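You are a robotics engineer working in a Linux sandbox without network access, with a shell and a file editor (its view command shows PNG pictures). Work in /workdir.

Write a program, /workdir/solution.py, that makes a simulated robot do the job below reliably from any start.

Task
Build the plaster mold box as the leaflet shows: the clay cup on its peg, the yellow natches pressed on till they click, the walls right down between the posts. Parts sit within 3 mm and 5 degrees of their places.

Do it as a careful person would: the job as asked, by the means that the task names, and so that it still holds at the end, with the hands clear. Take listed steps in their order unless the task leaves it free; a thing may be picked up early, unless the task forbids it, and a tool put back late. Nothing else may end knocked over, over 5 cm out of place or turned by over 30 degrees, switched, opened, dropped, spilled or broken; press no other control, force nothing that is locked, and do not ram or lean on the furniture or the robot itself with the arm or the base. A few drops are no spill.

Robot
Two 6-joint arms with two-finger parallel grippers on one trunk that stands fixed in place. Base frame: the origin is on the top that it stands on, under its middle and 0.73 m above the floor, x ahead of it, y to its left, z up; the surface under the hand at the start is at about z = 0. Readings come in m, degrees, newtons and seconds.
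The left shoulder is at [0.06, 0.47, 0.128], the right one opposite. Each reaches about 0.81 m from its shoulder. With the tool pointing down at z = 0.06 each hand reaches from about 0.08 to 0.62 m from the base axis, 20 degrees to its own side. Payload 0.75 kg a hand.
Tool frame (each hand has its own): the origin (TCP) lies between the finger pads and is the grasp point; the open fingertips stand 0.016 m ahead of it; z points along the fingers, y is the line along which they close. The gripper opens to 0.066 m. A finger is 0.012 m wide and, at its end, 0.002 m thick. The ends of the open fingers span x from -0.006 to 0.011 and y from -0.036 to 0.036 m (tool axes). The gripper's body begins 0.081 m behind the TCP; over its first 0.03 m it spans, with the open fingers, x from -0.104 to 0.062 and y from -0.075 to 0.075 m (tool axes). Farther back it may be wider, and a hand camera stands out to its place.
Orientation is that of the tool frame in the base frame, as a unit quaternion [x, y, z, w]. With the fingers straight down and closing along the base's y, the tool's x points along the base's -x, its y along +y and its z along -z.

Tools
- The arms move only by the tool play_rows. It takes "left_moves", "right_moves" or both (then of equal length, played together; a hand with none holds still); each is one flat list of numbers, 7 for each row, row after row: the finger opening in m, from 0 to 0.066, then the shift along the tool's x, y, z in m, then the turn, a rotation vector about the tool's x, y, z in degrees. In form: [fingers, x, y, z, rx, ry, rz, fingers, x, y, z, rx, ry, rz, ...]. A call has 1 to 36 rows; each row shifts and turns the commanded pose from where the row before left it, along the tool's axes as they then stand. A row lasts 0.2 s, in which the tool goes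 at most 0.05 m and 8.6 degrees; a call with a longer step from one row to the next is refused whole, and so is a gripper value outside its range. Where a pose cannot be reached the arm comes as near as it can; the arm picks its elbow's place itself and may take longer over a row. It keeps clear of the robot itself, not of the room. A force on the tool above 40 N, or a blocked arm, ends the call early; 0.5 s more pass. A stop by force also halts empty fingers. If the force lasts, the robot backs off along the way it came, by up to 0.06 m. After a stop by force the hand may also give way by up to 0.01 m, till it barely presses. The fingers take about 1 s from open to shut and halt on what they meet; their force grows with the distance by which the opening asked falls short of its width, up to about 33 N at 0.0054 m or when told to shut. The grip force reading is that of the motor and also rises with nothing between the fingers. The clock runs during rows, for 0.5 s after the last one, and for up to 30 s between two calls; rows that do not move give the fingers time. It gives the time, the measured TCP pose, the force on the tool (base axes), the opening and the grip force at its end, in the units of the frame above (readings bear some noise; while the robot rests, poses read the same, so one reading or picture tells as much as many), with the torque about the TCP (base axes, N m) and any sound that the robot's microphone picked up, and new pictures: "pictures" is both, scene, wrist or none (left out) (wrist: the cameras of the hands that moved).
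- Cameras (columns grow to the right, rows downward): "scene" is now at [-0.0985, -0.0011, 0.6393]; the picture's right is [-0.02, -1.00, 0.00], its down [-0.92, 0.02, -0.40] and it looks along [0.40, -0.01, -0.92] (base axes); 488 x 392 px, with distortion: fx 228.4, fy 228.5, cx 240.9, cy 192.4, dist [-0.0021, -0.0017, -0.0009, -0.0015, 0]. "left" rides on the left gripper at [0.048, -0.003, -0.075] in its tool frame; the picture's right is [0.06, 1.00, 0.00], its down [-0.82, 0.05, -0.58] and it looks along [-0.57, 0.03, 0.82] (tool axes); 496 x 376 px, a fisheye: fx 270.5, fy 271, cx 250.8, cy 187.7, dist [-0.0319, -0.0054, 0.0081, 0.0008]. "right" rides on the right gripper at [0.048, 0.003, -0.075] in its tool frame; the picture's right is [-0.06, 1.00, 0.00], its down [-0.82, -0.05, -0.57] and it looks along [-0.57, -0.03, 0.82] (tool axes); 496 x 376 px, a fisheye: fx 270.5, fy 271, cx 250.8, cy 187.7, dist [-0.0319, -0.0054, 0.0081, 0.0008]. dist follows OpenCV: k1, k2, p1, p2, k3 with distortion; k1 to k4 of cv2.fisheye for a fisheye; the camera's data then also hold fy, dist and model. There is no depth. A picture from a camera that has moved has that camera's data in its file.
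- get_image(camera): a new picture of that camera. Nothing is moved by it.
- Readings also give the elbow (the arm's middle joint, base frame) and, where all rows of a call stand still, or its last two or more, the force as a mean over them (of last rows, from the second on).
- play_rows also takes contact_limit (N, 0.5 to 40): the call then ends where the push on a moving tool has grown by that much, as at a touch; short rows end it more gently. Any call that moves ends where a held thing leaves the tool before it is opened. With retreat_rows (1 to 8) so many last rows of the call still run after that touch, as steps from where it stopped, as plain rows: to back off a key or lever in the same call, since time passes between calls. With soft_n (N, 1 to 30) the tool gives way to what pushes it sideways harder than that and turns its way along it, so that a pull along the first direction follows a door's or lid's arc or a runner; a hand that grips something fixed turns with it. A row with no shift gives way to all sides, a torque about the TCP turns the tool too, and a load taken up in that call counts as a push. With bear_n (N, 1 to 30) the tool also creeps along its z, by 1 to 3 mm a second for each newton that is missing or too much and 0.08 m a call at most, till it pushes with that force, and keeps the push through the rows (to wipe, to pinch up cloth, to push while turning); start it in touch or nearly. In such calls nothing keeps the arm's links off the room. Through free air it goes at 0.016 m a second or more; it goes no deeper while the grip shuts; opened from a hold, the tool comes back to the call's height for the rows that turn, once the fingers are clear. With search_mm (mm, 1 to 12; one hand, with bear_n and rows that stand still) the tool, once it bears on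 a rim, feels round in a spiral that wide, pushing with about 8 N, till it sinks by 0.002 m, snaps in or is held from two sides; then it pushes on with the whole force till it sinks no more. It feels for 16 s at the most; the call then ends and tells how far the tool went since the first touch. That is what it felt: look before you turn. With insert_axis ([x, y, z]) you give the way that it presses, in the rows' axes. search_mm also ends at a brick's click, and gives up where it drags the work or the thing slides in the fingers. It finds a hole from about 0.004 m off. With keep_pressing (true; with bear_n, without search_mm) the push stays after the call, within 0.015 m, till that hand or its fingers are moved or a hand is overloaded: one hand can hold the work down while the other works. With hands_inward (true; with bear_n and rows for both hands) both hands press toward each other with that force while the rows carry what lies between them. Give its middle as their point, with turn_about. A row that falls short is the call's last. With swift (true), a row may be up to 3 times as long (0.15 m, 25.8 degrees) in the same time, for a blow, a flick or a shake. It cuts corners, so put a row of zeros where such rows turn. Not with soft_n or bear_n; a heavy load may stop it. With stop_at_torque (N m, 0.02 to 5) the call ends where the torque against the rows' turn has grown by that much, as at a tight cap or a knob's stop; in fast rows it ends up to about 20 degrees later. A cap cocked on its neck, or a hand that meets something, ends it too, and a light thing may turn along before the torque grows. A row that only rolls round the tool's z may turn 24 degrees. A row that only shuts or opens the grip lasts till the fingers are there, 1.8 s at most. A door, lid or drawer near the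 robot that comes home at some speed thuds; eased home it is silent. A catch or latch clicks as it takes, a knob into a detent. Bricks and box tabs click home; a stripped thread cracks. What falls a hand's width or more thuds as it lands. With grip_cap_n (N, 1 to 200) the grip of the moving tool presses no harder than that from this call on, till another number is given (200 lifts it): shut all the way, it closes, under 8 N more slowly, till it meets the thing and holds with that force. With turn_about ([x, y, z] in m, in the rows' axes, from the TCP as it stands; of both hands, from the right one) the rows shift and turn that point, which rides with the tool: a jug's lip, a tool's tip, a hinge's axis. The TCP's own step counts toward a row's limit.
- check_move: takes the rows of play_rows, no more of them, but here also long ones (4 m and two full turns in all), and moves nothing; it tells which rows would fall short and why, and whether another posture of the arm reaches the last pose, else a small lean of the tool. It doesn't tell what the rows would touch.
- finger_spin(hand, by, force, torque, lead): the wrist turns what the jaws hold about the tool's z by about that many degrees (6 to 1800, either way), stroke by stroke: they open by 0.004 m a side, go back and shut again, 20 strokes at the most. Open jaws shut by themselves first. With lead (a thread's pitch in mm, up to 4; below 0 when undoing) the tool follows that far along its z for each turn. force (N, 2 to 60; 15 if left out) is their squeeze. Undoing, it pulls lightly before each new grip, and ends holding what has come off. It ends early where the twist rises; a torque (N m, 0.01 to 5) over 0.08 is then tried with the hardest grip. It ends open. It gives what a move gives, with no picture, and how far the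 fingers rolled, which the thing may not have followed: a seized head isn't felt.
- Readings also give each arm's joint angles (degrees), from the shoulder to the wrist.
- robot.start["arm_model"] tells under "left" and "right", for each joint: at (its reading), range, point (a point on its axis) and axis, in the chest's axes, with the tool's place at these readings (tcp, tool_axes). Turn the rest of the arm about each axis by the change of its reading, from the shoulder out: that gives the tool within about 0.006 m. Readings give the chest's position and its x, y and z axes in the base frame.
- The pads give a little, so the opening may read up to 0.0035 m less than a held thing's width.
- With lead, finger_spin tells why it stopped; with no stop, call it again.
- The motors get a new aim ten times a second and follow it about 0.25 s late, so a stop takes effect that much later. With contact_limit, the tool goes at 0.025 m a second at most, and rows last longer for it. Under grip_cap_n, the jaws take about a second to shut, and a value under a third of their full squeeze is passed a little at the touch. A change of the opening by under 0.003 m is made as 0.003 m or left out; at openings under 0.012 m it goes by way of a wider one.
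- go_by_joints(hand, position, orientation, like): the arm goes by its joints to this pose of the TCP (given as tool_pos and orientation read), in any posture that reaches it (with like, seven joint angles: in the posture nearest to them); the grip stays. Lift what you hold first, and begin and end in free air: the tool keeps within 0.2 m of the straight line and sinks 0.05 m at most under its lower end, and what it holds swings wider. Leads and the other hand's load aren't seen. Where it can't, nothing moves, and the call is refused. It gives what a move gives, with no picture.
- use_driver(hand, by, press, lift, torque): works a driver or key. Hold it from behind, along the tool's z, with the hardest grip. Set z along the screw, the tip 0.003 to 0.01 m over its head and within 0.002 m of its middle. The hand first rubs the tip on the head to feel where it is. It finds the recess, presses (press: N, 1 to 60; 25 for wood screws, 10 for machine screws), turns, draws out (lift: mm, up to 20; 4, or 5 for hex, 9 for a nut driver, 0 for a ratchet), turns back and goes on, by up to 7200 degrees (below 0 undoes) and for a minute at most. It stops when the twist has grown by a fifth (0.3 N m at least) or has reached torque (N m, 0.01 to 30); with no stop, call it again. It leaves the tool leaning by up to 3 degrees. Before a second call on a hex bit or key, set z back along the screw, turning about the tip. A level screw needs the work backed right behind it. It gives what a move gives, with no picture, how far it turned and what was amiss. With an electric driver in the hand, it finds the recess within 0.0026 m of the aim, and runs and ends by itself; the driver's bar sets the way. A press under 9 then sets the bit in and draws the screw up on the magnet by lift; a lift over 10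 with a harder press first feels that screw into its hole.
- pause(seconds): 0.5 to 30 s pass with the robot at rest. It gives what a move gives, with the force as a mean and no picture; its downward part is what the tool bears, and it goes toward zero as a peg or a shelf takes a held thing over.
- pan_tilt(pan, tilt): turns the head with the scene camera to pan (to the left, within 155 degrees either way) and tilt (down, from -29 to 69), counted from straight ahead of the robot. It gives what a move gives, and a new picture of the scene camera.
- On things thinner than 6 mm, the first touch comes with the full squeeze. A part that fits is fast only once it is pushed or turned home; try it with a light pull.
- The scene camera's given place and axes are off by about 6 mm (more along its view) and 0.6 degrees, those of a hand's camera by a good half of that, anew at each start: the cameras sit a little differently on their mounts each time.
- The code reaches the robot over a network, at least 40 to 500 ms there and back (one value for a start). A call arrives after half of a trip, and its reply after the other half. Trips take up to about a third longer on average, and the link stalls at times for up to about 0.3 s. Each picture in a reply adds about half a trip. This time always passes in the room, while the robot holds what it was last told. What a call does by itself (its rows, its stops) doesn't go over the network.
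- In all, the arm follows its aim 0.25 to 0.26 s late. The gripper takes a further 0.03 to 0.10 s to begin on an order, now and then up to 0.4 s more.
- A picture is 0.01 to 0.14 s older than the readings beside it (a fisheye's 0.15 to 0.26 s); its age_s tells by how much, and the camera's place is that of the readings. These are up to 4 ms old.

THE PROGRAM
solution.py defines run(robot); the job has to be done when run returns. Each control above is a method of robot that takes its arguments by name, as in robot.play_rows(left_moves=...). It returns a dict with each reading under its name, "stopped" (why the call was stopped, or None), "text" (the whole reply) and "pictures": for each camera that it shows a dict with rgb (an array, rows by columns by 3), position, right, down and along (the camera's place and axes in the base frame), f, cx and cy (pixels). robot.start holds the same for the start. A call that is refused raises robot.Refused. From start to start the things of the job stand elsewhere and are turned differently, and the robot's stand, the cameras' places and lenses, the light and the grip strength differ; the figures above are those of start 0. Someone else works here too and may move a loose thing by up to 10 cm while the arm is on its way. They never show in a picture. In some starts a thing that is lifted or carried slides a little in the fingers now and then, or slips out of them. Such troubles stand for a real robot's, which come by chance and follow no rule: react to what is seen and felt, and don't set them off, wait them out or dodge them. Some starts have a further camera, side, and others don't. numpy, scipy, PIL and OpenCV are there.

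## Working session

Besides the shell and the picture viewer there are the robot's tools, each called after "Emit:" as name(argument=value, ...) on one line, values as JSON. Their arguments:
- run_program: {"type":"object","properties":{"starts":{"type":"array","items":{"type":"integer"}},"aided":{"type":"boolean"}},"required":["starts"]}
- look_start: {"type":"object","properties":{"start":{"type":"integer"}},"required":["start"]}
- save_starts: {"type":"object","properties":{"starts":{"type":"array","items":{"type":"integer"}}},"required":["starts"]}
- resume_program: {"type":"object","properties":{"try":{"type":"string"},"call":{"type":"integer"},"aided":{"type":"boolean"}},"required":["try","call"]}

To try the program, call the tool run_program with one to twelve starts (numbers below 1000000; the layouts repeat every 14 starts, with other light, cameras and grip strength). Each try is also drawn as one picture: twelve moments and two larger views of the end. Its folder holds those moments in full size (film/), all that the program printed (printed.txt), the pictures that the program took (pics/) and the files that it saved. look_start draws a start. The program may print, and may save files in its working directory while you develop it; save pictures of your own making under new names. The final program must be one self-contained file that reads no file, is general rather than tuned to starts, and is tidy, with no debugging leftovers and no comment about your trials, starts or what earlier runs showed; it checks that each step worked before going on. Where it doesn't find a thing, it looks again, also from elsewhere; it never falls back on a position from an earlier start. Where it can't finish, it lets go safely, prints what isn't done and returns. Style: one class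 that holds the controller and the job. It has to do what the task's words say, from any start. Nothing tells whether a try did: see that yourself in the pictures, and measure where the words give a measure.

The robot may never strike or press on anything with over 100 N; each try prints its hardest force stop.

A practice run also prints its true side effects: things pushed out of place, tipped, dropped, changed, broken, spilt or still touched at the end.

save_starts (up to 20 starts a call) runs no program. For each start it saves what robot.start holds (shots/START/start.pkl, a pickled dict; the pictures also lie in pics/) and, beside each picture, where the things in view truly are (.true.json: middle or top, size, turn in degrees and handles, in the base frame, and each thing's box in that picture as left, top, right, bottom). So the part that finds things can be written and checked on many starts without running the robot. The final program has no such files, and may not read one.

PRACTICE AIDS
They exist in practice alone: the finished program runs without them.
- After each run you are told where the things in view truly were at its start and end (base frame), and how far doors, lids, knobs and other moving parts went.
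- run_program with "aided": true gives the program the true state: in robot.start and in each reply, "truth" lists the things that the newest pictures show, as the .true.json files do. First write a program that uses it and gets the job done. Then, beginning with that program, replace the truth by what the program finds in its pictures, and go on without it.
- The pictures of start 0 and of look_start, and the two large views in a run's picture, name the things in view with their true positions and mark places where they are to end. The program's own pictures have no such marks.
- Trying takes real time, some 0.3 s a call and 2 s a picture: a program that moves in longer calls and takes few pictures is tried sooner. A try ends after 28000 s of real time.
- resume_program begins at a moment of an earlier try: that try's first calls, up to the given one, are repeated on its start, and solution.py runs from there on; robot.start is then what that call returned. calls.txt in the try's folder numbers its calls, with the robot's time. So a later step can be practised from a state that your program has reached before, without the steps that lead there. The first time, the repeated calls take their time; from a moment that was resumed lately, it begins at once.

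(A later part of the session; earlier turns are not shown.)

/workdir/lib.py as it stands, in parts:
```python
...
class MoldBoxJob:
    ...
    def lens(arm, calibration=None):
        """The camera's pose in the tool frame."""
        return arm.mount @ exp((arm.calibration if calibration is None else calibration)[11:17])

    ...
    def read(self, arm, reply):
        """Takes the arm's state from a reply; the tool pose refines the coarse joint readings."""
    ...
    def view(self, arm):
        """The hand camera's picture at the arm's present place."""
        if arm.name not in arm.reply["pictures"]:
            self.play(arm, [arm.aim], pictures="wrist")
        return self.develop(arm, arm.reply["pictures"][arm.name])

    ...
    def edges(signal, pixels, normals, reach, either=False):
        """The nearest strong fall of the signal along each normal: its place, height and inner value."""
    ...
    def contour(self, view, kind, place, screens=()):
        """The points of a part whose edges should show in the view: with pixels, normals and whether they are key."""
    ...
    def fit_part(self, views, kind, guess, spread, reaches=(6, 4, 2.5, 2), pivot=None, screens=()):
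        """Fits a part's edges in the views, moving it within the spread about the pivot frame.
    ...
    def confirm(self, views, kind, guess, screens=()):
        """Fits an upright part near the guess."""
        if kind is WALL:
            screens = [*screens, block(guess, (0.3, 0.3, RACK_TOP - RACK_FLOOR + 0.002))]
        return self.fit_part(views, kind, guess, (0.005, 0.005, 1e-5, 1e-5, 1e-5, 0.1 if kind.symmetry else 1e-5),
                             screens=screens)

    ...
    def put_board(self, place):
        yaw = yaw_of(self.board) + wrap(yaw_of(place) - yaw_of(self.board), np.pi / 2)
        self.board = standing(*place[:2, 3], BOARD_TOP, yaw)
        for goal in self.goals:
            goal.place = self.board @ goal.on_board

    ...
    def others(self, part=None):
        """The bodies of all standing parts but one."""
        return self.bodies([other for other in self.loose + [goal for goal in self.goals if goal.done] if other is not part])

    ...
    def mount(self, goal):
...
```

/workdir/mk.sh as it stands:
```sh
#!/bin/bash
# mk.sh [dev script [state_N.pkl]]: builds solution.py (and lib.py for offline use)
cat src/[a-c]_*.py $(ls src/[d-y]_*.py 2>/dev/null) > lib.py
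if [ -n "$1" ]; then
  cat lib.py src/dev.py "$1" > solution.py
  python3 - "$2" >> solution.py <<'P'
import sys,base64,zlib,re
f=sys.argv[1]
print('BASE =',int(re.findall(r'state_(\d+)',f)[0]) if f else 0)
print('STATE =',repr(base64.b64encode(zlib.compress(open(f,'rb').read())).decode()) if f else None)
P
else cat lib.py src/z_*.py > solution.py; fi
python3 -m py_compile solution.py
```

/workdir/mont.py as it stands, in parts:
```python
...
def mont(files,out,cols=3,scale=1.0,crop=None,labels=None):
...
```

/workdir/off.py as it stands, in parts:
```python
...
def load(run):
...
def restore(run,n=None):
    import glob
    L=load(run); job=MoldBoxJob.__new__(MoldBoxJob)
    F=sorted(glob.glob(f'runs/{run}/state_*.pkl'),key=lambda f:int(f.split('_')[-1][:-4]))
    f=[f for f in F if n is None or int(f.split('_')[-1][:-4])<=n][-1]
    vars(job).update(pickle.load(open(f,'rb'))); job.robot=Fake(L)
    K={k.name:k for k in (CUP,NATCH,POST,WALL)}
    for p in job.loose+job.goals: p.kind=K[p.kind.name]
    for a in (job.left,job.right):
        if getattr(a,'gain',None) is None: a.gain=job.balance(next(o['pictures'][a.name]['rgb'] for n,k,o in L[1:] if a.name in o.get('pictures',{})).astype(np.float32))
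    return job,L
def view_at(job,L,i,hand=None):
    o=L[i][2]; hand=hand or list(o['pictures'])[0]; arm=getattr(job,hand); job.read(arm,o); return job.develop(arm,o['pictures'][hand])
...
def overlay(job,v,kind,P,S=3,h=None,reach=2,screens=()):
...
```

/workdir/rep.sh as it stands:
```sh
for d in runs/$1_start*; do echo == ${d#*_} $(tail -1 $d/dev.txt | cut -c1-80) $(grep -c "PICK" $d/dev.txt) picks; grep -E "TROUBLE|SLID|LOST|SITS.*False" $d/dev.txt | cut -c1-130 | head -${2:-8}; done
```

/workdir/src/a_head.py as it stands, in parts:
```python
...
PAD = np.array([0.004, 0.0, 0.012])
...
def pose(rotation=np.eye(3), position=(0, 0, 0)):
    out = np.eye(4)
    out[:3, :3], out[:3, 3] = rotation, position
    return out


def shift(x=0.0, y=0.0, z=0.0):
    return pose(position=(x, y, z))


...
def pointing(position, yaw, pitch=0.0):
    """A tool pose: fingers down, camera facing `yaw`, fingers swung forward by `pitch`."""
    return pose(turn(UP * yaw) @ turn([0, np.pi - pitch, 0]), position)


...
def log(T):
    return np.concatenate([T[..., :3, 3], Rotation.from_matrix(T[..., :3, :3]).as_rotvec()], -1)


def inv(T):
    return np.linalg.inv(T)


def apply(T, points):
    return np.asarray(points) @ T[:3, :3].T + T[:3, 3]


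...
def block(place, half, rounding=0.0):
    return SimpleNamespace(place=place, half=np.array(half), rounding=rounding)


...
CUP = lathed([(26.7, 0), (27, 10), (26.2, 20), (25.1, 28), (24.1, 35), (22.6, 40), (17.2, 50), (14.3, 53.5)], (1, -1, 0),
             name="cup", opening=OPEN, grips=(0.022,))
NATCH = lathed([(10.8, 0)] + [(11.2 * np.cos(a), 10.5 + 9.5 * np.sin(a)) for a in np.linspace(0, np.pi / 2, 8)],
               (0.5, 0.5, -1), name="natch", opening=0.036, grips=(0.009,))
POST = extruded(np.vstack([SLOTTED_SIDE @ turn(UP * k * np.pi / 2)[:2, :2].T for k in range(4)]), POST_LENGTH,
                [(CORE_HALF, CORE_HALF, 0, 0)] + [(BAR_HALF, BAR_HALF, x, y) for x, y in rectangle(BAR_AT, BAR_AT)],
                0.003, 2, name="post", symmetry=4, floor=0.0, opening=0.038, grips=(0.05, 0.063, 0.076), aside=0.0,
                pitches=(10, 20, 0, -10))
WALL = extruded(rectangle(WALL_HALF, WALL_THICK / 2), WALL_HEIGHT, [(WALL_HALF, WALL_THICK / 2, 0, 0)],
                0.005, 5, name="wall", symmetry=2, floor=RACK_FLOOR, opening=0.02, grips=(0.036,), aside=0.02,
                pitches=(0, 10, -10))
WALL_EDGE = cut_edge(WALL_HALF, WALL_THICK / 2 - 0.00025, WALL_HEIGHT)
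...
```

View /workdir/v/a.png

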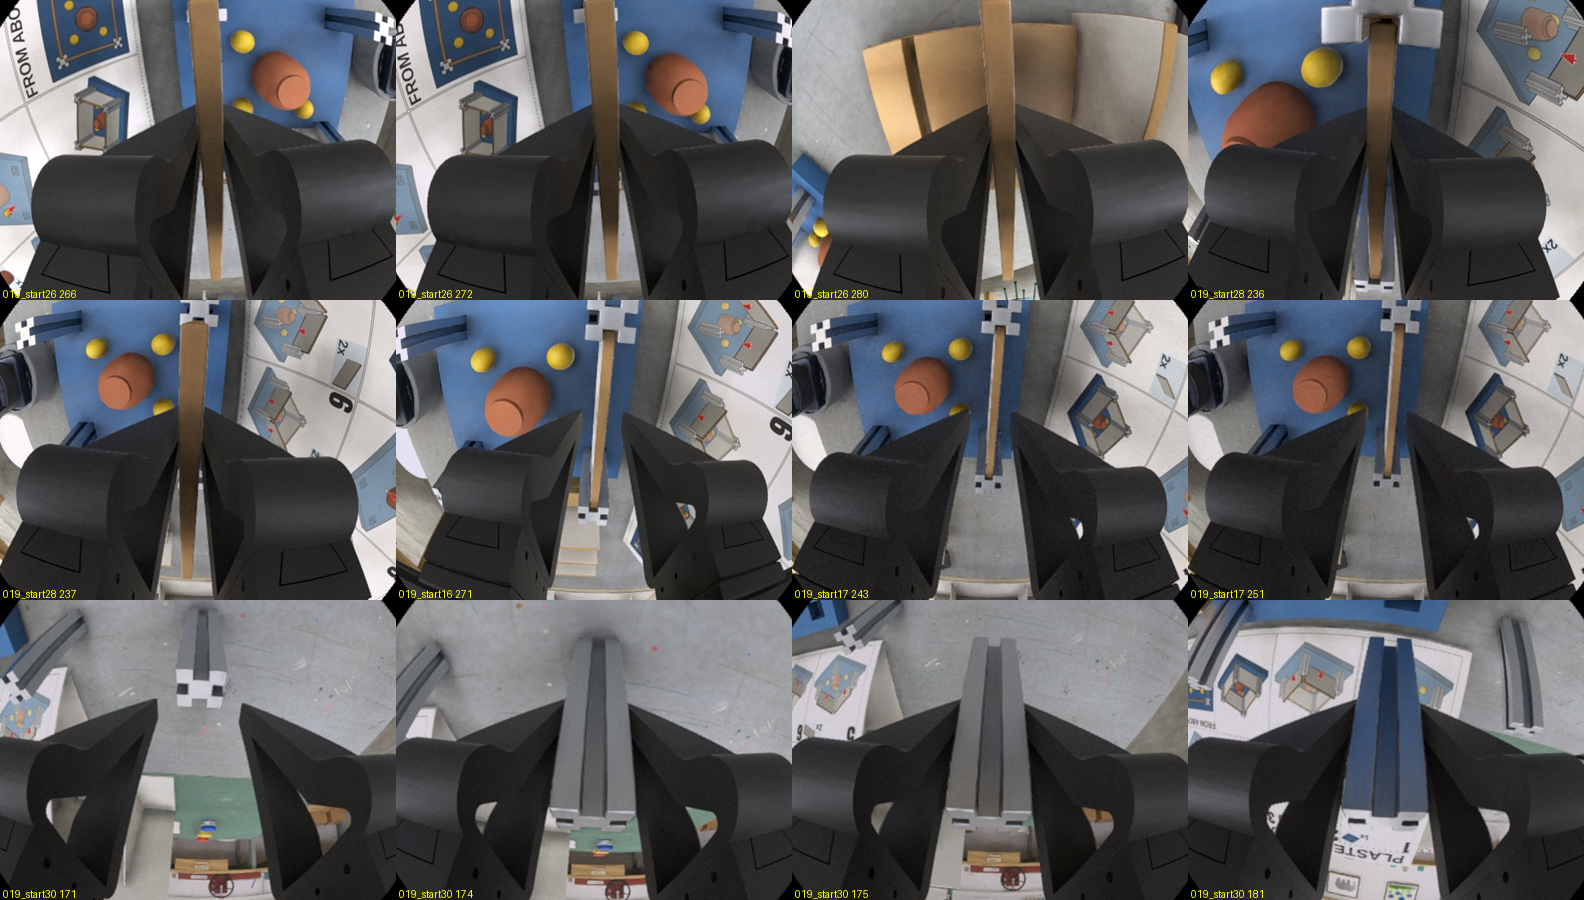

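```bash
cd /workdir && cat t36.py t30.py mont.py; bash rep.sh 019 12
```

```text
from off import *
from mont import mont
ims=[];labs=[]
for run,I in (('019_start26',(271,272,280)),('019_start28',(236,237)),('019_start16',(271,)),('019_start17',(243,251)),('019_start30',(173,174,175,181))):
    job,L=restore(run,I[-1])
    for i in I:
        while not L[i][2]['pictures']: i-=1
        v=view_at(job,L,i); ims.append(v.image.astype(np.uint8)); labs.append(f'{run} {i}')
mont(ims,'v/a.png',4,0.8,labels=labs)
from off import *
from mont import mont
import sys
def mm(T): return log(T)*np.repeat([1e3,57.3],3)
job,L=restore('016_start1',300)
def seq(I,hand,spread0,spread):
    arm=getattr(job,hand)
    hold=shift(*PAD)@inv(pointing((-0.02,0,0.036),0,0)); h0=hold
    for n,i in enumerate(I):
        v=view_at(job,L,i,hand); v.free[:]=1
        tool=job.tool(arm); guess=tool@hold; pivot=pose(guess[:3,:3],apply(tool,PAD))
        scr=[block(g.place@s.place,s.half) for g in job.goals if g.kind is POST for s in POST.solids]
        best=None
        for sw in (0,-4,4,-8,8,-12,12,-16,16):
            start=pivot@exp(np.array([0,0,0,0,np.radians(sw),0]))@inv(pivot)@guess
            r=job.fit_part([v],WALL_EDGE,start,spread if n else spread0,(10,6,4,2,2),pivot,scr)
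            if best is None or r.quality>best.quality+0.1: best=r
            if best.quality>0.85: break
        hold=inv(tool)@best.place
        P0=pose(h0[:3,:3],PAD)
        d=mm(inv(P0)@hold@inv(h0)@P0)
        t=[t for t in L[i][2]['truth'] if t['name']=='cottle wall']
        c=apply(best.place,(0,0,0.038)); t=min(t,key=lambda t:np.linalg.norm(np.array(t['centre'])-c))
        print(i,sw,d.round(1),'q %.2f s %.2f'%(best.quality,best.sight),'tilt %.1f'%np.degrees(np.arccos(best.place[2,2])),t['tilt'],((c-t['centre'])*1e3).round(0))
        ims.append(overlay(job,v,WALL_EDGE,best.place,screens=scr)); labs.append(str(i))
ims=[];labs=[]
s0=(0.002,0.001,0.002,0.01,0.01,0.01); s1=(0.0004,0.0003,0.002,0.004,0.06,0.004)
seq([191,192,193,199,200,201,202],'right',s0,s1)
seq([213,214,223,224,225,226],'left',s0,s1)
seq([237,238,239,244,245,246],"right",s0,s1);seq([259,260,261,269,270,271],"right",s0,s1)
seq([281,282,283,287,288,289,294,295,296,297,298,304,305,311,312,313,314,315,319,320],'right',s0,s1)
mont(ims[:12],'v/w3.png',4,1,labels=labs)
import sys,glob,os
from PIL import Image,ImageDraw
def mont(files,out,cols=3,scale=1.0,crop=None,labels=None):
    ims=[Image.open(f).convert('RGB') if isinstance(f,str) else Image.fromarray(f).convert('RGB') for f in files]
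    if crop: ims=[i.crop(crop) for i in ims]
    if scale!=1: ims=[i.resize((int(i.width*scale),int(i.height*scale)),Image.LANCZOS) for i in ims]
    W=max(i.width for i in ims);H=max(i.height for i in ims)
    m=Image.new('RGB',(W*cols,H*((len(ims)+cols-1)//cols)))
    for j,im in enumerate(ims):
        lab=labels[j] if labels else (os.path.basename(files[j])[:-4] if isinstance(files[j],str) else str(j))
        ImageDraw.Draw(im).text((3,im.height-12),lab,fill=(255,255,0))
        m.paste(im,((j%cols)*W,(j//cols)*H))
    m.save(out)
if __name__=='__main__':
    mont(sys.argv[3:],sys.argv[1],int(sys.argv[2]))
== start16 END 893.0 14 picks
40    hold SLID [ 0.3  0.  -3.3 -0.  -0.7  0. ] q 0.88 w 0.049 at   [57, 184, 146, -76.0, 0]
171    hold SLID [ 4.1  0.7 -0.   0.6 -3.2  0.1] q 0.98 w 0.0235 at [ 2.9  0.9  9.8 -0.  -2.9  0.2]  [104, -85, 69, -179.0, 2]
271 TROUBLE Trouble('the wall is no longer where it was') []
286    hold SLID [ 0.6  0.2  3.2 -0.1 -0.6 -0.1] q 0.90 w 0.005 at   [244, -17, 66, 90.0, 0]
287    hold SLID [-0.9  0.2 -2.6 -0.   0.9  0.1] q 0.91 w 0.005 at   [244, -17, 158, 91.0, 0]
== start17 END 905.9 15 picks
130    hold SLID [ 0.2  0.  -3.   0.1  0.5 -0.3] q 0.94* w 0.0235 at   [241, -87, 170, 180.0, 1]
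162    hold SLID [ 2.3  0.3  0.1  0.3 -2.6  0.2] q 0.92 w 0.0235 at [ 0.5 -0.3  8.4 -0.1 -2.6  0.3]  [104, -85, 68, 0.0, 3]
243 TROUBLE Trouble('the wall is no longer where it was') []
251 TROUBLE Trouble('the wall is no longer where it was') []
319    hold SLID [-1.8 -0.2 -1.4 -0.   3.  -0.1] q 1.00 w 0.0051 at   [104, -17, 162, 90.0, 3]
== start20 END 837.9 13 picks
118    hold SLID [-0.1 -0.1 -2.6 -0.1  0.5 -0.3] q 0.81* w 0.0235 at   [244, -37, 173, 180.0, 0]
123    hold SLID [ 2.6  0.1  0.   0.2 -2.2 -0.2] q 0.90 w 0.0235 at [ 1.5 -0.6  8.5 -0.3 -2.2 -0.1]  [243, -36, 68, -180.0, 1]
== start21 4 picks
110 TROUBLE Trouble('the left arm was stopped on its way') ["left hand out of reach, approached as far as the arm can: row 1 (row 
126 TROUBLE Trouble('no natch is found that the left hand can take') ["left hand would fall short: row 9, 10, 11 (row 9: the arm w
140 TROUBLE Trouble('no natch is found that the left hand can take') ["left hand would fall short: row 9, 10, 11 (row 9: the arm w
154 TROUBLE Trouble('no natch is found that the left hand can take') ["left hand would fall short: row 9, 10, 11 (row 9: the arm w
168 TROUBLE Trouble('no natch is found that the left hand can take') ["left hand would fall short: row 9, 10, 11 (row 9: the arm w
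182 TROUBLE Trouble('no natch is found that the left hand can take') ["left hand would fall short: row 9, 10, 11 (row 9: the arm w
== start23 END 809.4 13 picks
157    hold SLID [ 3.   0.5 -0.1  0.4 -2.   0.1] q 0.96 w 0.0234 at [ 2.8 -0.   8.9 -0.  -2.2  0.2]  [104, -86, 68, -90.0, 1]
== start26 11 picks
100    hold SLID [ 0.  -0.1 -3.1  0.   0.   0. ] q 0.95 w 0.0205 at   [153, 345, 133, 102.0, 0]
128    hold SLID [ 2.6  0.3  0.1  0.4 -2.7  0.1] q 0.92* w 0.0236 at [ 1.2 -0.4  7.   0.1 -2.2  0.1]  [243, -35, 66, -180.0, 2]
153    hold SLID [ 3.1 -0.2  0.1 -0.4 -3.1 -0.1] q 0.96 w 0.0236 at [ 0.4  1.3  7.1 -0.  -2.7  0.1]  [102, -36, 66, 0.0, 3]
185    hold SLID [ -0.1   1.5 -25.    1.1  -0.2   0.1] q 1.00* w 0.0236 at   [252, 208, 149, -113.0, 1]
195    hold SLID [ 2.4  0.9 -0.1  0.6 -1.7  0.2] q 0.98 w 0.0236 at [ 0.6 -0.5  7.2  0.3 -1.2  0.1]  [103, 104, 67, -90.0, 1]
272    HOLD LOST w 0.0049 [] [243, 33, 149, -90.0, 0]
272 TROUBLE Trouble('the wall is not to be made out in the hand') []
280    HOLD LOST w 0.0049 [] [164, -250, 52, -37.0, 0]
== start27 END 770.8 13 picks
== start28 10 picks
237    HOLD LOST w 0.0048 [] [244, -18, 164, 90.0, 0]
237 TROUBLE Trouble('the wall is not to be made out in the hand') []
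237    HOLD LOST w 0.0048 [] [244, -18, 164, 90.0, 0]
== start29 END 828.7 13 picks
52    hold SLID [ 0.  -0.  -3.4  0.  -0.1  0. ] q 0.90 w 0.0496 at [-0.8  0.4 11.8  0.  -0.1  0.1]  [174, -16, 67, -121.0, 1]
148    hold SLID [-0.1 -0.1 -2.7 -0.2  0.  -0. ] q 0.94 w 0.0235 at   [165, 208, 171, -116.0, 0]
201    hold SLID [-0.3  0.  -2.7  0.   0.  -0.1] q 0.98* w 0.0235 at [ 2.9  2.1 21.5  6.8 -7.  -0.1]  [100, 57, 80, -90.0, 10]
307 SITS near wall False [-0.2 -0.4  3.6 -0.4  1.3 -0.2] q 0.78 s 1.48 [104, -17, 66, 90.0, 0]
307 TROUBLE Trouble('the near wall does not sit right') []
== start30 END 839.6 13 picks
175    hold SLID [-15.2  -0.   -4.6   0.1  18.9  -0. ] q 0.69* w 0.0235 at   [266, 268, 173, -88.0, 0]
181    hold SLID [ 12.3  -0.    8.4  -0.  -17.8  -0.1] q 0.88* w 0.0235 at [ 13.4  -0.7  60.8  -7.1 -24.6   1.1]  [236, 58, 115, -
193    hold SLID [ 2.8 -0.8 -0.  -0.9 -3.   0. ] q 0.85 w 0.0235 at [ 1.1  0.7  7.9 -0.6 -2.4  0.5]  [242, 54, 67, -90.0, 2]
== start31 END 795.1 13 picks
== start32 END 809.2 13 picks
```

```bash
cd /workdir && ./mk.sh e7.py && grep -A28 "PICK right wall" runs/019_start26/dev.txt | tail -32 | cut -c1-170; grep -B1 -A8 "PICK left wall" runs/019_start28/dev.txt | cut -c1-170
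cat > t37.py <<'E'
from off import *
import glob
for r in sorted(glob.glob('runs/01[79]_start*')):
    try: job,L=restore(r[5:])
    except Exception as e: print(r,e); continue
    print(r[5:], *[(a.name,(job.lens(a)[:3,3]*1e3).round(1), np.degrees(np.arcsin(job.lens(a)[0,2])).round(1), L[0][2]['pictures'][a.name]['cy']) for a in (job.left,job.right)])
E
python3 t37.py
```

```text
250    hold [-0.2 -0.   0.2  0.   0.2  0. ] q 1.00 w 0.0049 at [ 1.3 -1.9 74.9  0.1  0.2 -0. ]  [174, 103, 142, -180.0, 1]
251    hold [-0.1 -0.   0.2  0.   0.1  0. ] q 1.00 w 0.0049 at [ 1.7 -3.1 65.1  0.1 -0.1  0. ]  [175, 102, 132, -180.0, 0]
--
257 PICK right wall [ 163. -250.   12.  143.] pitch -0 h 36 t 650.9
259    recheck [ 0.1  0.4 -0.2] q 0.98 s 1.00
260    recheck [ 0.   0.  -0.1] q 0.87 s 1.00
262    carried 2 [ 0.8  0.  -0.  -0.   0.1  0.3]
263    hold [-0.   0.2  0.8 -0.   0.   0.1] q 1.00 w 0.0049 at   [164, -251, 50, -37.0, 0]
264    hold [-0.2 -0.1  0.1  0.   0.4 -0. ] q 0.88* w 0.0049 at   [165, -251, 162, -37.0, 0]
266    hold [ 0.2 -0.  -0.2  0.  -0.2  0. ] q 0.96* w 0.0049 at   [247, 32, 161, -90.0, 0]
266      board [-0.9 -0.3  0.2 -0.   0.   0.1] q 0.98 s 0.30
271    carried 5 [-0.2  0.7  0.1  0.1 -0.   0. ]
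272    HOLD LOST w 0.0049 [] [243, 33, 149, -90.0, 0]
272 TROUBLE Trouble('the wall is not to be made out in the hand') []
273    hold [ 0.  -0.  -0.1  0.  -0.1 -0. ] q 0.98* w 0.0049 at [-0.8  1.6 98.1  0.2 -0.3 -0.1]  [242, 32, 164, -90.0, 0]
277    carried 2 [ 0.1  0.1  0.6 -0.1  0.   0.1]
278    hold [-0.  -0.  -0.   0.   0.  -0.1] q 0.89 w 0.0049 at [ 0.1  0.1 15.7 -0.1  0.1  0. ]  [164, -251, 66, -37.0, 0]
279    hold [-0.  0.  0.  0.  0.  0.] q 1.00* w 0.0049 at [ 0.9  0.1  6.1  0.1 -0.1  0. ]  [164, -251, 57, -37.0, 0]
280    HOLD LOST w 0.0049 [] [164, -250, 52, -37.0, 0]
Traceback (most recent call last):
  File "solution.py", line 1288, in mount
    self.bring(self.right if goal.kind is WALL else self.left, goal)
    ~~~~~~~~~~^^^^^^^^^^^^^^^^^^^^^^^^^^^^^^^^^^^^^^^^^^^^^^^^^^^^^^
  File "solution.py", line 1234, in bring
    self.insert(arm, goal)
    ~~~~~~~~~~~^^^^^^^^^^^
  File "solution.py", line 1191, in insert
    {"post": self.seat_post, "wall": self.seat_wall}.get(kind.name, self.seat_round)(arm, goal.place @ turned)
    ~~~~~~~~~~~~~~~~~~~~~~~~~~~~~~~~~~~~~~~~~~~~~~~~~~~~~~~~~~~~~~~~~~~~~~~~~~~~~~~~^^^^^^^^^^^^^^^^^^^^^^^^^^
  File "solution.py", line 1363, in seat_wall
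    def seat_wall(s,arm,place): s.place=place; super().seat_wall(arm,place)
                                               ~~~~~~~~~~~~~~~~~^^^^^^^^^^^
228 SITS far wall True [ 0.   0.4 -1.7  0.1 -0.4  0.2] q 0.98 s 1.47 [244, -18, 66, 90.0, 0]
230 PICK left wall [243. -17.  28. -90.] pitch -0 h 36 t 498.8
232    recheck [ 0.  0. -0.] q 1.00 s 0.77
233    recheck [ 0.  -0.2  0. ] q 0.98 s 0.77
235    carried 2 [-0.2  0.8  0.5  0.  -0.  -0.1]
236    hold [-0.   0.8  1.3 -0.2 -0.3  0.1] q 1.00 w 0.0048 at   [244, -18, 66, 90.0, 0]
237    HOLD LOST w 0.0048 [] [244, -18, 164, 90.0, 0]
237 TROUBLE Trouble('the wall is not to be made out in the hand') []
237    HOLD LOST w 0.0048 [] [244, -18, 164, 90.0, 0]
Traceback (most recent call last):
017_start14 ('left', array([ 48. ,  -3.9, -74.3]), np.float64(-35.1), 187.7) ('right', array([ 49. ,   2.7, -82.6]), np.float64(-35.3), 187.7)
017_start15 ('left', array([ 47.5,  -3. , -73.2]), np.float64(-35.1), 187.7) ('right', array([ 48.9,   2.1, -79.3]), np.float64(-35.3), 187.7)
017_start16 ('left', array([ 53.1,  -6.2, -82.6]), np.float64(-34.9), 187.7) ('right', array([ 48.3,   5.9, -77.1]), np.float64(-35.4), 187.7)
017_start17 ('left', array([ 51. ,  -2. , -76.8]), np.float64(-35.2), 187.7) ('right', array([ 50.1,   5.1, -78.9]), np.float64(-35.4), 187.7)
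017_start18 ('left', array([ 46.3,  -6.9, -72.8]), np.float64(-34.9), 187.7) ('right', array([ 49.9,   2.4, -77. ]), np.float64(-35.1), 187.7)
017_start19 ('left', array([ 45.7,   0.7, -77.2]), np.float64(-35.3), 187.7) ('right', array([ 43.4,   7.4, -75.1]), np.float64(-35.1), 187.7)
017_start20 ('left', array([ 46.9,  -3.2, -74.4]), np.float64(-35.1), 187.7) ('right', array([ 47.7,   2.6, -74.8]), np.float64(-35.1), 187.7)
017_start21 ('left', array([ 53.7,  -4.1, -76.8]), np.float64(-35.2), 187.7) ('right', array([ 50.6,   5. , -80.5]), np.float64(-35.0), 187.7)
017_start22 ('left', array([ 47.4,  -4.9, -75.3]), np.float64(-35.1), 187.7) ('right', array([ 47.9,   8.7, -76. ]), np.float64(-35.4), 187.7)
017_start23 ('left', array([ 47.6,  -3.5, -73.3]), np.float64(-35.1), 187.7) ('right', array([ 44.9,   3.5, -72.7]), np.float64(-35.2), 187.7)
017_start24 ('left', array([ 46.6,  -4.4, -75.8]), np.float64(-35.0), 187.7) ('right', array([ 42.9,   1.1, -68.9]), np.float64(-35.7), 187.7)
017_start25 ('left', array([ 48.9,  -4.3, -77.3]), np.float64(-35.1), 187.7) ('right', array([ 45.6,   3.9, -74.3]), np.float64(-35.3), 187.7)
019_start16 ('left', array([ 53.1,  -6.4, -82.6]), np.float64(-35.0), 187.7) ('right', array([ 48.3,   5.9, -77.1]), np.float64(-35.4), 187.7)
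019_start17 ('left', array([ 50.9,  -2.1, -76.8]), np.float64(-35.2), 187.7) ('right', array([ 50.2,   5.1, -78.8]), np.float64(-35.5), 187.7)
019_start20 ('left', array([ 42.8,  -5.9, -71.1]), np.float64(-35.3), 187.7) ('right', array([ 53.1,   5.3, -76.4]), np.float64(-35.1), 187.7)
019_start21 ('left', array([ 53.7,  -4. , -76.8]), np.float64(-35.3), 187.7) ('right', array([ 50.7,   4.9, -80.3]), np.float64(-35.1), 187.7)
019_start23 ('left', array([ 47.7,  -3.6, -73.3]), np.float64(-35.1), 187.7) ('right', array([ 45. ,   3.4, -72.6]), np.float64(-35.2), 187.7)
019_start26 ('left', array([ 46.8,  -1.2, -80.2]), np.float64(-35.0), 187.7) ('right', array([ 44.8,  -0.3, -72.7]), np.float64(-35.2), 187.7)
019_start27 ('left', array([ 44.8,   1.3, -75.8]), np.float64(-35.4), 187.7) ('right', array([ 45.7,   0.5, -71.8]), np.float64(-35.1), 187.7)
019_start28 ('left', array([ 47. ,   1.3, -74.6]), np.float64(-35.2), 187.7) ('right', array([ 50.5,   7.2, -80.1]), np.float64(-34.9), 187.7)
019_start29 ('left', array([ 50.5,  -0.1, -79. ]), np.float64(-34.8), 187.7) ('right', array([ 53.3,   5.2, -81.3]), np.float64(-35.3), 187.7)
019_start30 ('left', array([ 44.4,  -2.2, -73. ]), np.float64(-35.4), 187.7) ('right', array([ 48.4,   6.7, -78.2]), np.float64(-35.4), 187.7)
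019_start31 ('left', array([ 44.9,  -5.5, -71.6]), np.float64(-35.3), 187.7) ('right', array([ 47.5,   3.7, -71.5]), np.float64(-35.4), 187.7)
019_start32 ('left', array([ 52.2,  -3.9, -79.1]), np.float64(-35.3), 187.7) ('right', array([ 54.3,   0.8, -81.7]), np.float64(-34.9), 187.7)
```

```bash
cd /workdir && cat > t38.py <<'E'
from off import *
from mont import mont
def mm(T): return log(T)*np.repeat([1e3,57.3],3)
ims=[];labs=[]
def big(job,v,kind,P,scr):
    pts,px,nm,key=job.contour(v,kind,P,scr)
    f,ht,_=job.edges(getattr(v,kind.signal),px,nm,2); err=np.abs(((f-px)*nm).sum(1))
    x0=190; S=2.5
    im=cv2.resize(v.image.astype(np.uint8)[:,x0:x0+130],None,fx=S,fy=S,interpolation=cv2.INTER_CUBIC)
    for q,a,e,k in zip(px,ht,err,key): cv2.circle(im,tuple((((q-(x0,0))+.5)*S).astype(int)),2 if k else 1,(0,255,0) if a>10 and e<1.1 else (255,0,0) if a>10 else (0,0,255),-1)
    return im
def seq(run,I,hand):
    job,L=restore(run,I[0])
    arm=getattr(job,hand)
    hold=shift(*PAD)@inv(pointing((-0.02,0,0.036),0,0)); h0=hold
    for n,i in enumerate(I):
        v=view_at(job,L,i,hand); v.free[:]=1
        tool=job.tool(arm); guess=tool@hold; pivot=pose(guess[:3,:3],apply(tool,PAD))
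        scr=[block(g.place@s.place,s.half) for g in job.goals if g.kind is POST for s in POST.solids]
        r=job.fit_part([v],WALL_EDGE,guess,s1 if n else s0,(8,5,3,2,2),pivot,scr)
        if r.quality>0.5: hold=inv(tool)@r.place
        print(run,i,mm(inv(h0)@inv(tool)@r.place).round(1),'q %.2f s %.2f'%(r.quality,r.sight))
        if n: ims.append(big(job,v,WALL_EDGE,r.place,scr)); labs.append(str(i))
s0=(0.002,0.001,0.002,0.01,0.01,0.01); s1=(0.0004,0.0003,0.002,0.004,0.06,0.004)
seq('019_start26',[263,264,272,280],'right'); seq('019_start28',[236,237],'left')
mont(ims,'v/a.png',4,1,labels=labs)
E
python3 t38.py
```

```text
019_start26 263 [-0.3  0.2  0.7 -0.1  0.  -0.1] q 0.50 s 0.17
019_start26 264 [-0.2  0.1  0.5 -0.1  0.3 -0.1] q 0.44 s 0.17
019_start26 272 [-0.2  0.1  0.3 -0.   0.3 -0.1] q 0.50 s 0.17
019_start26 280 [-0.1  0.   0.6 -0.   0.2 -0.1] q 0.50 s 0.17
019_start28 236 [ 0.2  0.2  0.8 -0.1 -0.3  0.1] q 0.94 s 0.17
019_start28 237 [ 0.1  0.2 -0.  -0.  -0.2  0.1] q 0.50 s 0.17
```

View /workdir/v/a.png

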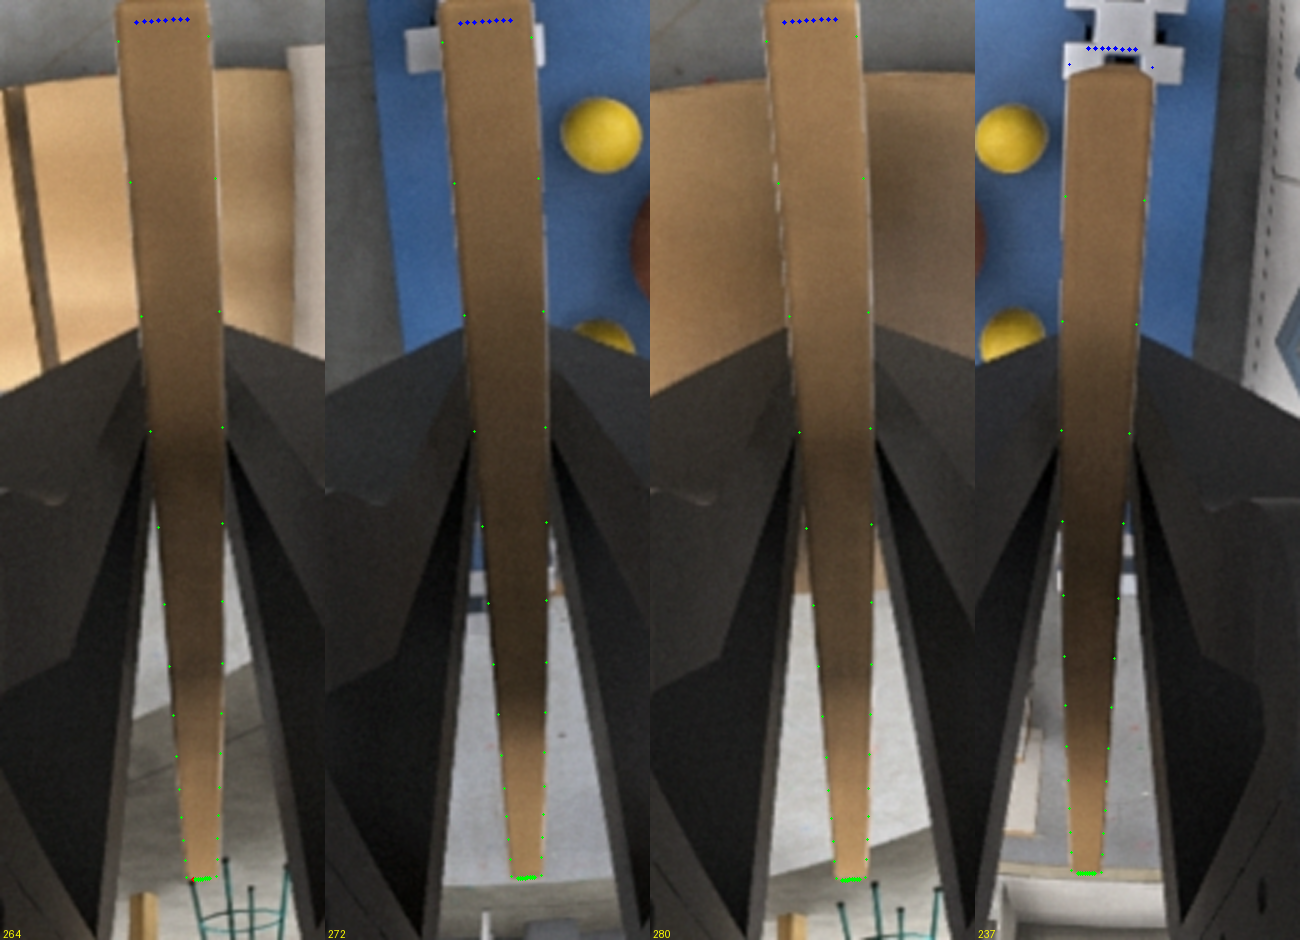

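```bash
cd /workdir && grep -h "PICK.*wall" runs/01[79]_start*/dev.txt | awk '{for(i=1;i<=NF;i++) if($i=="pitch") print $3,$(i+1)}' | sort | uniq -c; grep -B6 -A3 "TROUBLE" runs/019_start1[67]/dev.txt | cut -c1-170
cat > t39.py <<'E'
from off import *
from mont import mont
def mm(T): return log(T)*np.repeat([1e3,57.3],3)
ims=[];labs=[]
def big(job,v,kind,P,scr):
    pts,px,nm,key=job.contour(v,kind,P,scr)
    f,ht,_=job.edges(getattr(v,kind.signal),px,nm,2); err=np.abs(((f-px)*nm).sum(1))
    x0=210; S=3.3
    im=cv2.resize(v.image.astype(np.uint8)[:290,x0:x0+100],None,fx=S,fy=S,interpolation=cv2.INTER_CUBIC)
    for q,a,e,k in zip(px,ht,err,key): cv2.circle(im,tuple((((q-(x0,0))+.5)*S).astype(int)),2 if k else 1,(0,255,0) if a>10 and e<1.1 else (255,0,0) if a>10 else (0,0,255),-1)
    return im
for run,i in (('019_start16',271),('019_start17',243),('019_start17',251)):
    job,L=restore(run,i)
    v=view_at(job,L,i)
    P=job.goals[9].place
    for g in job.goals[:8]: g.done=True
    r=job.confirm([v],WALL,P,job.others())
    print(run,i,mm(inv(P)@r.place),r.quality,r.sight)
    ims.append(big(job,v,WALL,r.place,job.others())); labs.append(str(i))
mont(ims,'v/a.png',4,1,labels=labs)
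E
python3 t39.py
```

```text
     22 left -0
     72 right -0
runs/019_start16/dev.txt-262    hold [-0.2  0.   0.1 -0.   0.2 -0. ] q 0.91 w 0.005 at [-0.5 -0.2 64.9 -0.   0.1 -0. ]  [244, -17, 130, 90.0, 1]
runs/019_start16/dev.txt-266      board [ 0.7  0.4 -0.   0.1  0.  -0.4] q 0.82 s 0.38
runs/019_start16/dev.txt-266      board [ 0.1  0.8  0.3 -0.   0.  -0.3] q 0.89 s 0.46
runs/019_start16/dev.txt-266 SITS far wall True [-0.  -0.  -1.5  0.3  0.3  0.3] q 0.92 s 1.50 [244, -17, 66, 90.0, 0]
runs/019_start16/dev.txt-268 PICK left wall [245. -16.  28. -89.] pitch -0 h 36 t 579.6
runs/019_start16/dev.txt-270    recheck [-0.   0.4  0.3] q 0.85 s 0.77
runs/019_start16/dev.txt:271 TROUBLE Trouble('the wall is no longer where it was') []
runs/019_start16/dev.txt-276      board [ 0.1  0.   0.3 -0.1  0.1 -0.2] q 0.97 s 0.84
runs/019_start16/dev.txt-276      board [ 0.1  0.1  0.1 -0.1  0.   0.1] q 0.98 s 0.70
runs/019_start16/dev.txt-276      board [ 0.   0.   0.3 -0.1  0.1 -0. ] q 0.97 s 0.84
--
runs/019_start17/dev.txt-234    hold [ 0.  -0.1 -0.  -0.  -0.  -0. ] q 0.97 w 0.0051 at [-0.3 -0.3 73.9 -0.2 -0.2 -0.1]  [244, -18, 140, 90.0, 0]
runs/019_start17/dev.txt-235    hold [ 0.1 -0.  -0.1 -0.  -0.1  0. ] q 0.94 w 0.0051 at [-0.2 -0.4 62.9 -0.1 -0.  -0.1]  [244, -17, 129, 90.0, 0]
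runs/019_start17/dev.txt-239      board [ 0.3 -0.   0.1  0.1 -0.  -0.1] q 0.89 s 0.38
runs/019_start17/dev.txt-239      board [-0.1  0.1  0.2 -0.   0.1 -0.1] q 0.92 s 0.55
runs/019_start17/dev.txt-239 SITS far wall True [ 0.  -0.3 -0.9  0.1 -0.4  0.1] q 0.82 s 1.47 [244, -17, 66, 90.0, 0]
runs/019_start17/dev.txt-241 PICK left wall [244. -16.  28. -90.] pitch -0 h 36 t 547.7
runs/019_start17/dev.txt:243 TROUBLE Trouble('the wall is no longer where it was') []
runs/019_start17/dev.txt-247      board [-0.3  0.2  0.2 -0.   0.1  0.1] q 0.95 s 0.87
runs/019_start17/dev.txt-247      board [ 0.1 -0.1 -0.  -0.1  0.  -0. ] q 0.98 s 0.73
runs/019_start17/dev.txt-247      board [-0.   0.   0.2 -0.   0.1  0. ] q 0.95 s 0.87
runs/019_start17/dev.txt-247 SITS far wall True [-0.  -0.7  0.3 -0.2  0.2 -0.1] q 0.98 s 1.53 [244, -17, 66, 90.0, 0]
runs/019_start17/dev.txt-249 PICK left wall [244. -16.  28. -90.] pitch -0 h 36 t 634.8
runs/019_start17/dev.txt:251 TROUBLE Trouble('the wall is no longer where it was') []
runs/019_start17/dev.txt-255      board [ 0.5 -0.   0.1 -0.   0.1 -0.1] q 0.96 s 0.88
runs/019_start17/dev.txt-255      board [ 0.1  0.2 -0.  -0.   0.  -0. ] q 0.98 s 0.72
runs/019_start17/dev.txt-255      board [ 0.   0.   0.1 -0.   0.1 -0. ] q 0.96 s 0.88
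019_start16 271 [ 0.   -0.54 -0.    0.    0.    0.06] 0.9565217391304348 0.7666666666666667
019_start17 243 [ 0.01 -0.55 -0.    0.    0.   -0.12] 0.8043478260869565 0.7666666666666667
019_start17 251 [-0.   -0.56 -0.    0.    0.   -0.05] 0.9565217391304348 0.7666666666666667
```

View /workdir/v/a.png

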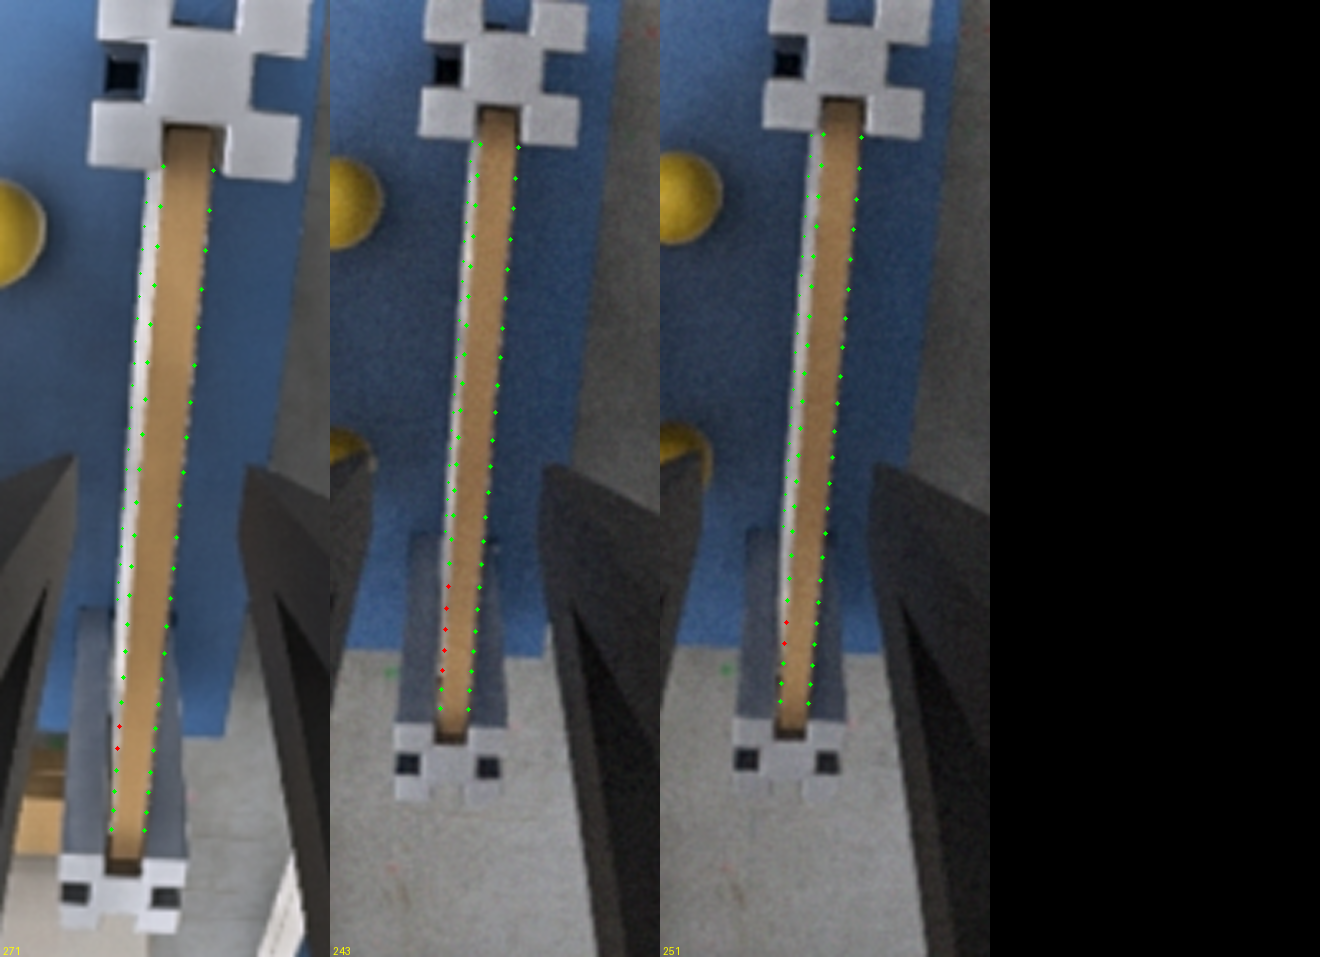

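```bash
cd /workdir && cp lib.py lib019.py && cat > t40.py <<'E'
import sys,pickle,glob
from off import *
class Rec(MoldBoxJob):
    def measure_hold(s,arm,resting=False):
        rec=dict(i=s.robot.k,hand=arm.name,kind=arm.held.kind.name,hold=arm.hold.copy(),resting=resting,board=s.board.copy(),done=[g.done for g in s.goals],loose=[(p.kind.name,p.place) for p in s.loose])
        if arm.name not in arm.reply['pictures']: rec['i']+=1
        s.out.append(rec)
        P=super().measure_hold(arm,resting); rec['after']=arm.hold.copy(); return P
for run in sys.argv[1:]:
    first=min(int(f.split('_')[-1][:-4]) for f in glob.glob(f'runs/{run}/state_*.pkl'))
    job,L=restore(run,first); job.__class__=Rec; job.out=[]; job.robot.k=first
    try:
        for g in job.goals: job.mount(g)
    except Exception as e: print(run,job.robot.k,len(L),repr(e)[:100])
    print(run,len(job.out),job.robot.k,len(L),flush=True)
    pickle.dump(job.out,open(f'runs/{run}/holds.pkl','wb'))
E
export OMP_NUM_THREADS=1 OPENBLAS_NUM_THREADS=1; (time python3 t40.py 019_start{16,17,20,21,23,26}) > /tmp/a.txt 2>&1 & (time python3 t40.py 019_start{27,28,29,30,31,32}) > /tmp/b.txt 2>&1; wait; cat /tmp/a.txt /tmp/b.txt
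```

```text
019_start16 76 374 377
019_start17 75 353 356
019_start20 75 298 301
019_start21 182 183 Trouble('the natch 3 could not be put in place')
019_start21 13 182 183
019_start23 75 325 328
019_start26 280 281 Trouble('the wall is not to be made out in the hand')
019_start26 65 280 281

real	3m10.843s
user	3m9.261s
sys	0m0.470s
019_start27 75 311 314
019_start28 237 238 Trouble('the wall is not to be made out in the hand')
019_start28 54 237 238
019_start29 79 339 342
019_start30 75 329 332
019_start31 75 312 315
019_start32 76 340 343

real	2m56.819s
user	2m55.171s
sys	0m0.480s
```

```bash
cd /workdir && cat > hs.py <<'E'
"""iterate over recorded in-hand views"""
from off import *
import glob
K={k.name:k for k in (CUP,NATCH,POST,WALL)}
def mm(T): return log(T)*np.repeat([1e3,57.3],3)
def records(kind,runs=None):
    for f in sorted(glob.glob('runs/*/holds.pkl')):
        run=f.split('/')[1]
        if runs and run not in runs: continue
        R=[r for r in pickle.load(open(f,'rb')) if r['kind']==kind]
        if not R: continue
        job,L=restore(run)
        for r in R:
            arm=getattr(job,r['hand']); job.read(arm,L[r['i']][2]); job.put_board(r['board'])
            for g,d in zip(job.goals,r['done']): g.done=d
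            job.loose=[SimpleNamespace(kind=K[k],place=p) for k,p in r['loose']]
            arm.held=SimpleNamespace(kind=K[kind]); arm.hold=r['hold']
            yield run,r,job,arm,L
E
cat > t41.py <<'E'
from hs import *
from mont import mont
Q=[];ims=[];labs=[]
for run,r,job,arm,L in records('post'):
    v=job.view(arm); v.free[:]=1; tool=job.tool(arm); guess=tool@arm.hold; pivot=pose(guess[:3,:3],apply(tool,PAD))
    s=job.fit_part([v],POST,guess,(0.004, 0.001, 0.004, 0.01, 0.1, 0.01),(8,5,3,2,2),pivot)
    d=mm(inv(guess)@s.place); Q.append(s.quality)
    if s.quality<0.8 or abs(d[2])>2:
        print(run,r['i'],r['resting'],d.round(1),'q %.2f s %.2f'%(s.quality,s.sight), mm(inv(r['hold'])@r.get('after',r['hold'])).round(1))
        ims.append(overlay(job,v,POST,s.place)); labs.append(f"{run[4:]} {r['i']}")
print(np.percentile(Q,[1,5,25,50,75]),len(Q))
mont(ims[:20],'v/a.png',5,.9,labels=labs)
E
python3 t41.py
```

```text
019_start16 195 False [-1.7 -0.4  0.1 -0.5  1.8 -0.1] q 0.40 s 1.00 [-0.3 -0.2 -1.7 -0.2 -0.1 -0.1]
019_start17 127 True [-1.7 -0.1 -0.2 -0.   1.4  0.1] q 0.69 s 1.00 [-1.7 -0.1 -0.2 -0.   1.4  0.1]
019_start17 128 False [ 2.3  0.   0.4  0.  -1.8  0.1] q 0.79 s 1.00 [ 2.3  0.   0.4  0.  -1.8  0.1]
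019_start17 130 False [-1.  -0.  -0.9 -0.1  1.6 -0.1] q 0.46 s 1.00 [ 0.2  0.  -3.   0.1  0.5 -0.3]
019_start20 118 False [-0.6 -0.1 -0.9 -0.1  0.7 -0.3] q 0.33 s 1.00 [-0.1 -0.1 -2.6 -0.1  0.5 -0.3]
019_start20 157 False [-0.1 -0.1  0.1 -0.   0.3 -0.3] q 0.77 s 1.00 [-0.1 -0.1  0.1 -0.   0.3 -0.3]
019_start23 200 False [-1.1 -0.2 -0.2 -0.1  1.8 -0.2] q 0.48 s 1.00 [-0.1 -0.1 -2.  -0.   0.7 -0.2]
019_start26 118 False [-0.   0.  -0.3  0.1  0.2 -0.3] q 0.77 s 1.00 [-0.   0.  -0.3  0.1  0.2 -0.3]
019_start26 142 False [ 0.3  0.1 -2.4  0.2 -0.4 -0.2] q 0.96 s 1.00 [ 0.3  0.1 -2.4  0.2 -0.4 -0.2]
019_start26 185 False [-1.7  1.  -0.4  0.9  2.2  0. ] q 0.42 s 1.00 [ -0.1   1.5 -25.    1.1  -0.2   0.1]
019_start28 124 False [ 0.1 -0.  -0.   0.  -0.3 -0.1] q 0.77 s 1.00 [ 0.1 -0.  -0.   0.  -0.3 -0.1]
019_start28 138 True [-0.1 -0.5 -0.7 -0.   0.4  0. ] q 0.79 s 1.00 [-0.1 -0.5 -0.7 -0.   0.4  0. ]
019_start29 148 False [-0.1 -0.1 -2.7 -0.2  0.  -0. ] q 0.94 s 1.00 [-0.1 -0.1 -2.7 -0.2  0.  -0. ]
019_start29 201 False [-1.9  0.1  1.   0.1  1.3  0. ] q 0.38 s 1.00 [-0.3  0.  -2.7  0.   0.  -0.1]
019_start30 152 True [ 0.9 -0.6 -0.4  0.7 -0.  -0. ] q 0.69 s 1.00 [ 0.9 -0.6 -0.4  0.7 -0.  -0. ]
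019_start30 153 False [-0.1 -0.2  0.1 -0.1 -0.  -0.2] q 0.73 s 1.00 [-0.1 -0.2  0.1 -0.1 -0.  -0.2]
019_start30 175 False [-1.2 -0.2 -0.1 -0.1  0.6  0. ] q 0.62 s 1.00 [-15.2  -0.   -4.6   0.1  18.9  -0. ]
019_start30 177 False [-0.5 -0.1  0.3 -0.1 -0.2 -0.1] q 0.70 s 1.00 [-0.5 -0.1  0.3 -0.1 -0.2 -0.1]
019_start30 181 False [-0.1  0.1  0.1  0.1 -0.   0. ] q 0.67 s 1.00 [ 12.3  -0.    8.4  -0.  -17.8  -0.1]
019_start30 204 True [ 1.2 -0.1 -0.3  0.2 -0.4  0.1] q 0.69 s 1.00 [ 1.2 -0.1 -0.3  0.2 -0.4  0.1]
019_start30 205 False [-0.   0.  -0.  -0.   0.1  0.2] q 0.67 s 1.00 [-0.   0.  -0.  -0.   0.1  0.2]
019_start31 120 True [ 1.1  0.6  0.3 -0.3 -0.6  0. ] q 0.75 s 1.00 [ 1.1  0.6  0.3 -0.3 -0.6  0. ]
019_start31 128 False [ 0.3  0.2  0.1  0.3 -0.7 -0.3] q 0.79 s 1.00 [ 0.3  0.2  0.1  0.3 -0.7 -0.3]
019_start31 144 False [-0.1 -0.   0.  -0.   0.  -0. ] q 0.77 s 1.00 [-0.1 -0.   0.  -0.   0.  -0. ]
019_start31 180 True [ 0.2  0.1 -0.5 -0.1  0.3  0. ] q 0.60 s 1.00 [ 0.2  0.1 -0.5 -0.1  0.3  0. ]
019_start31 181 False [ 0.2 -0.1  0.1 -0.  -0.2 -0. ] q 0.79 s 1.00 [ 0.2 -0.1  0.3  0.  -0.4 -0.1]
[0.42 0.76 0.85 0.92 0.94] 311
```

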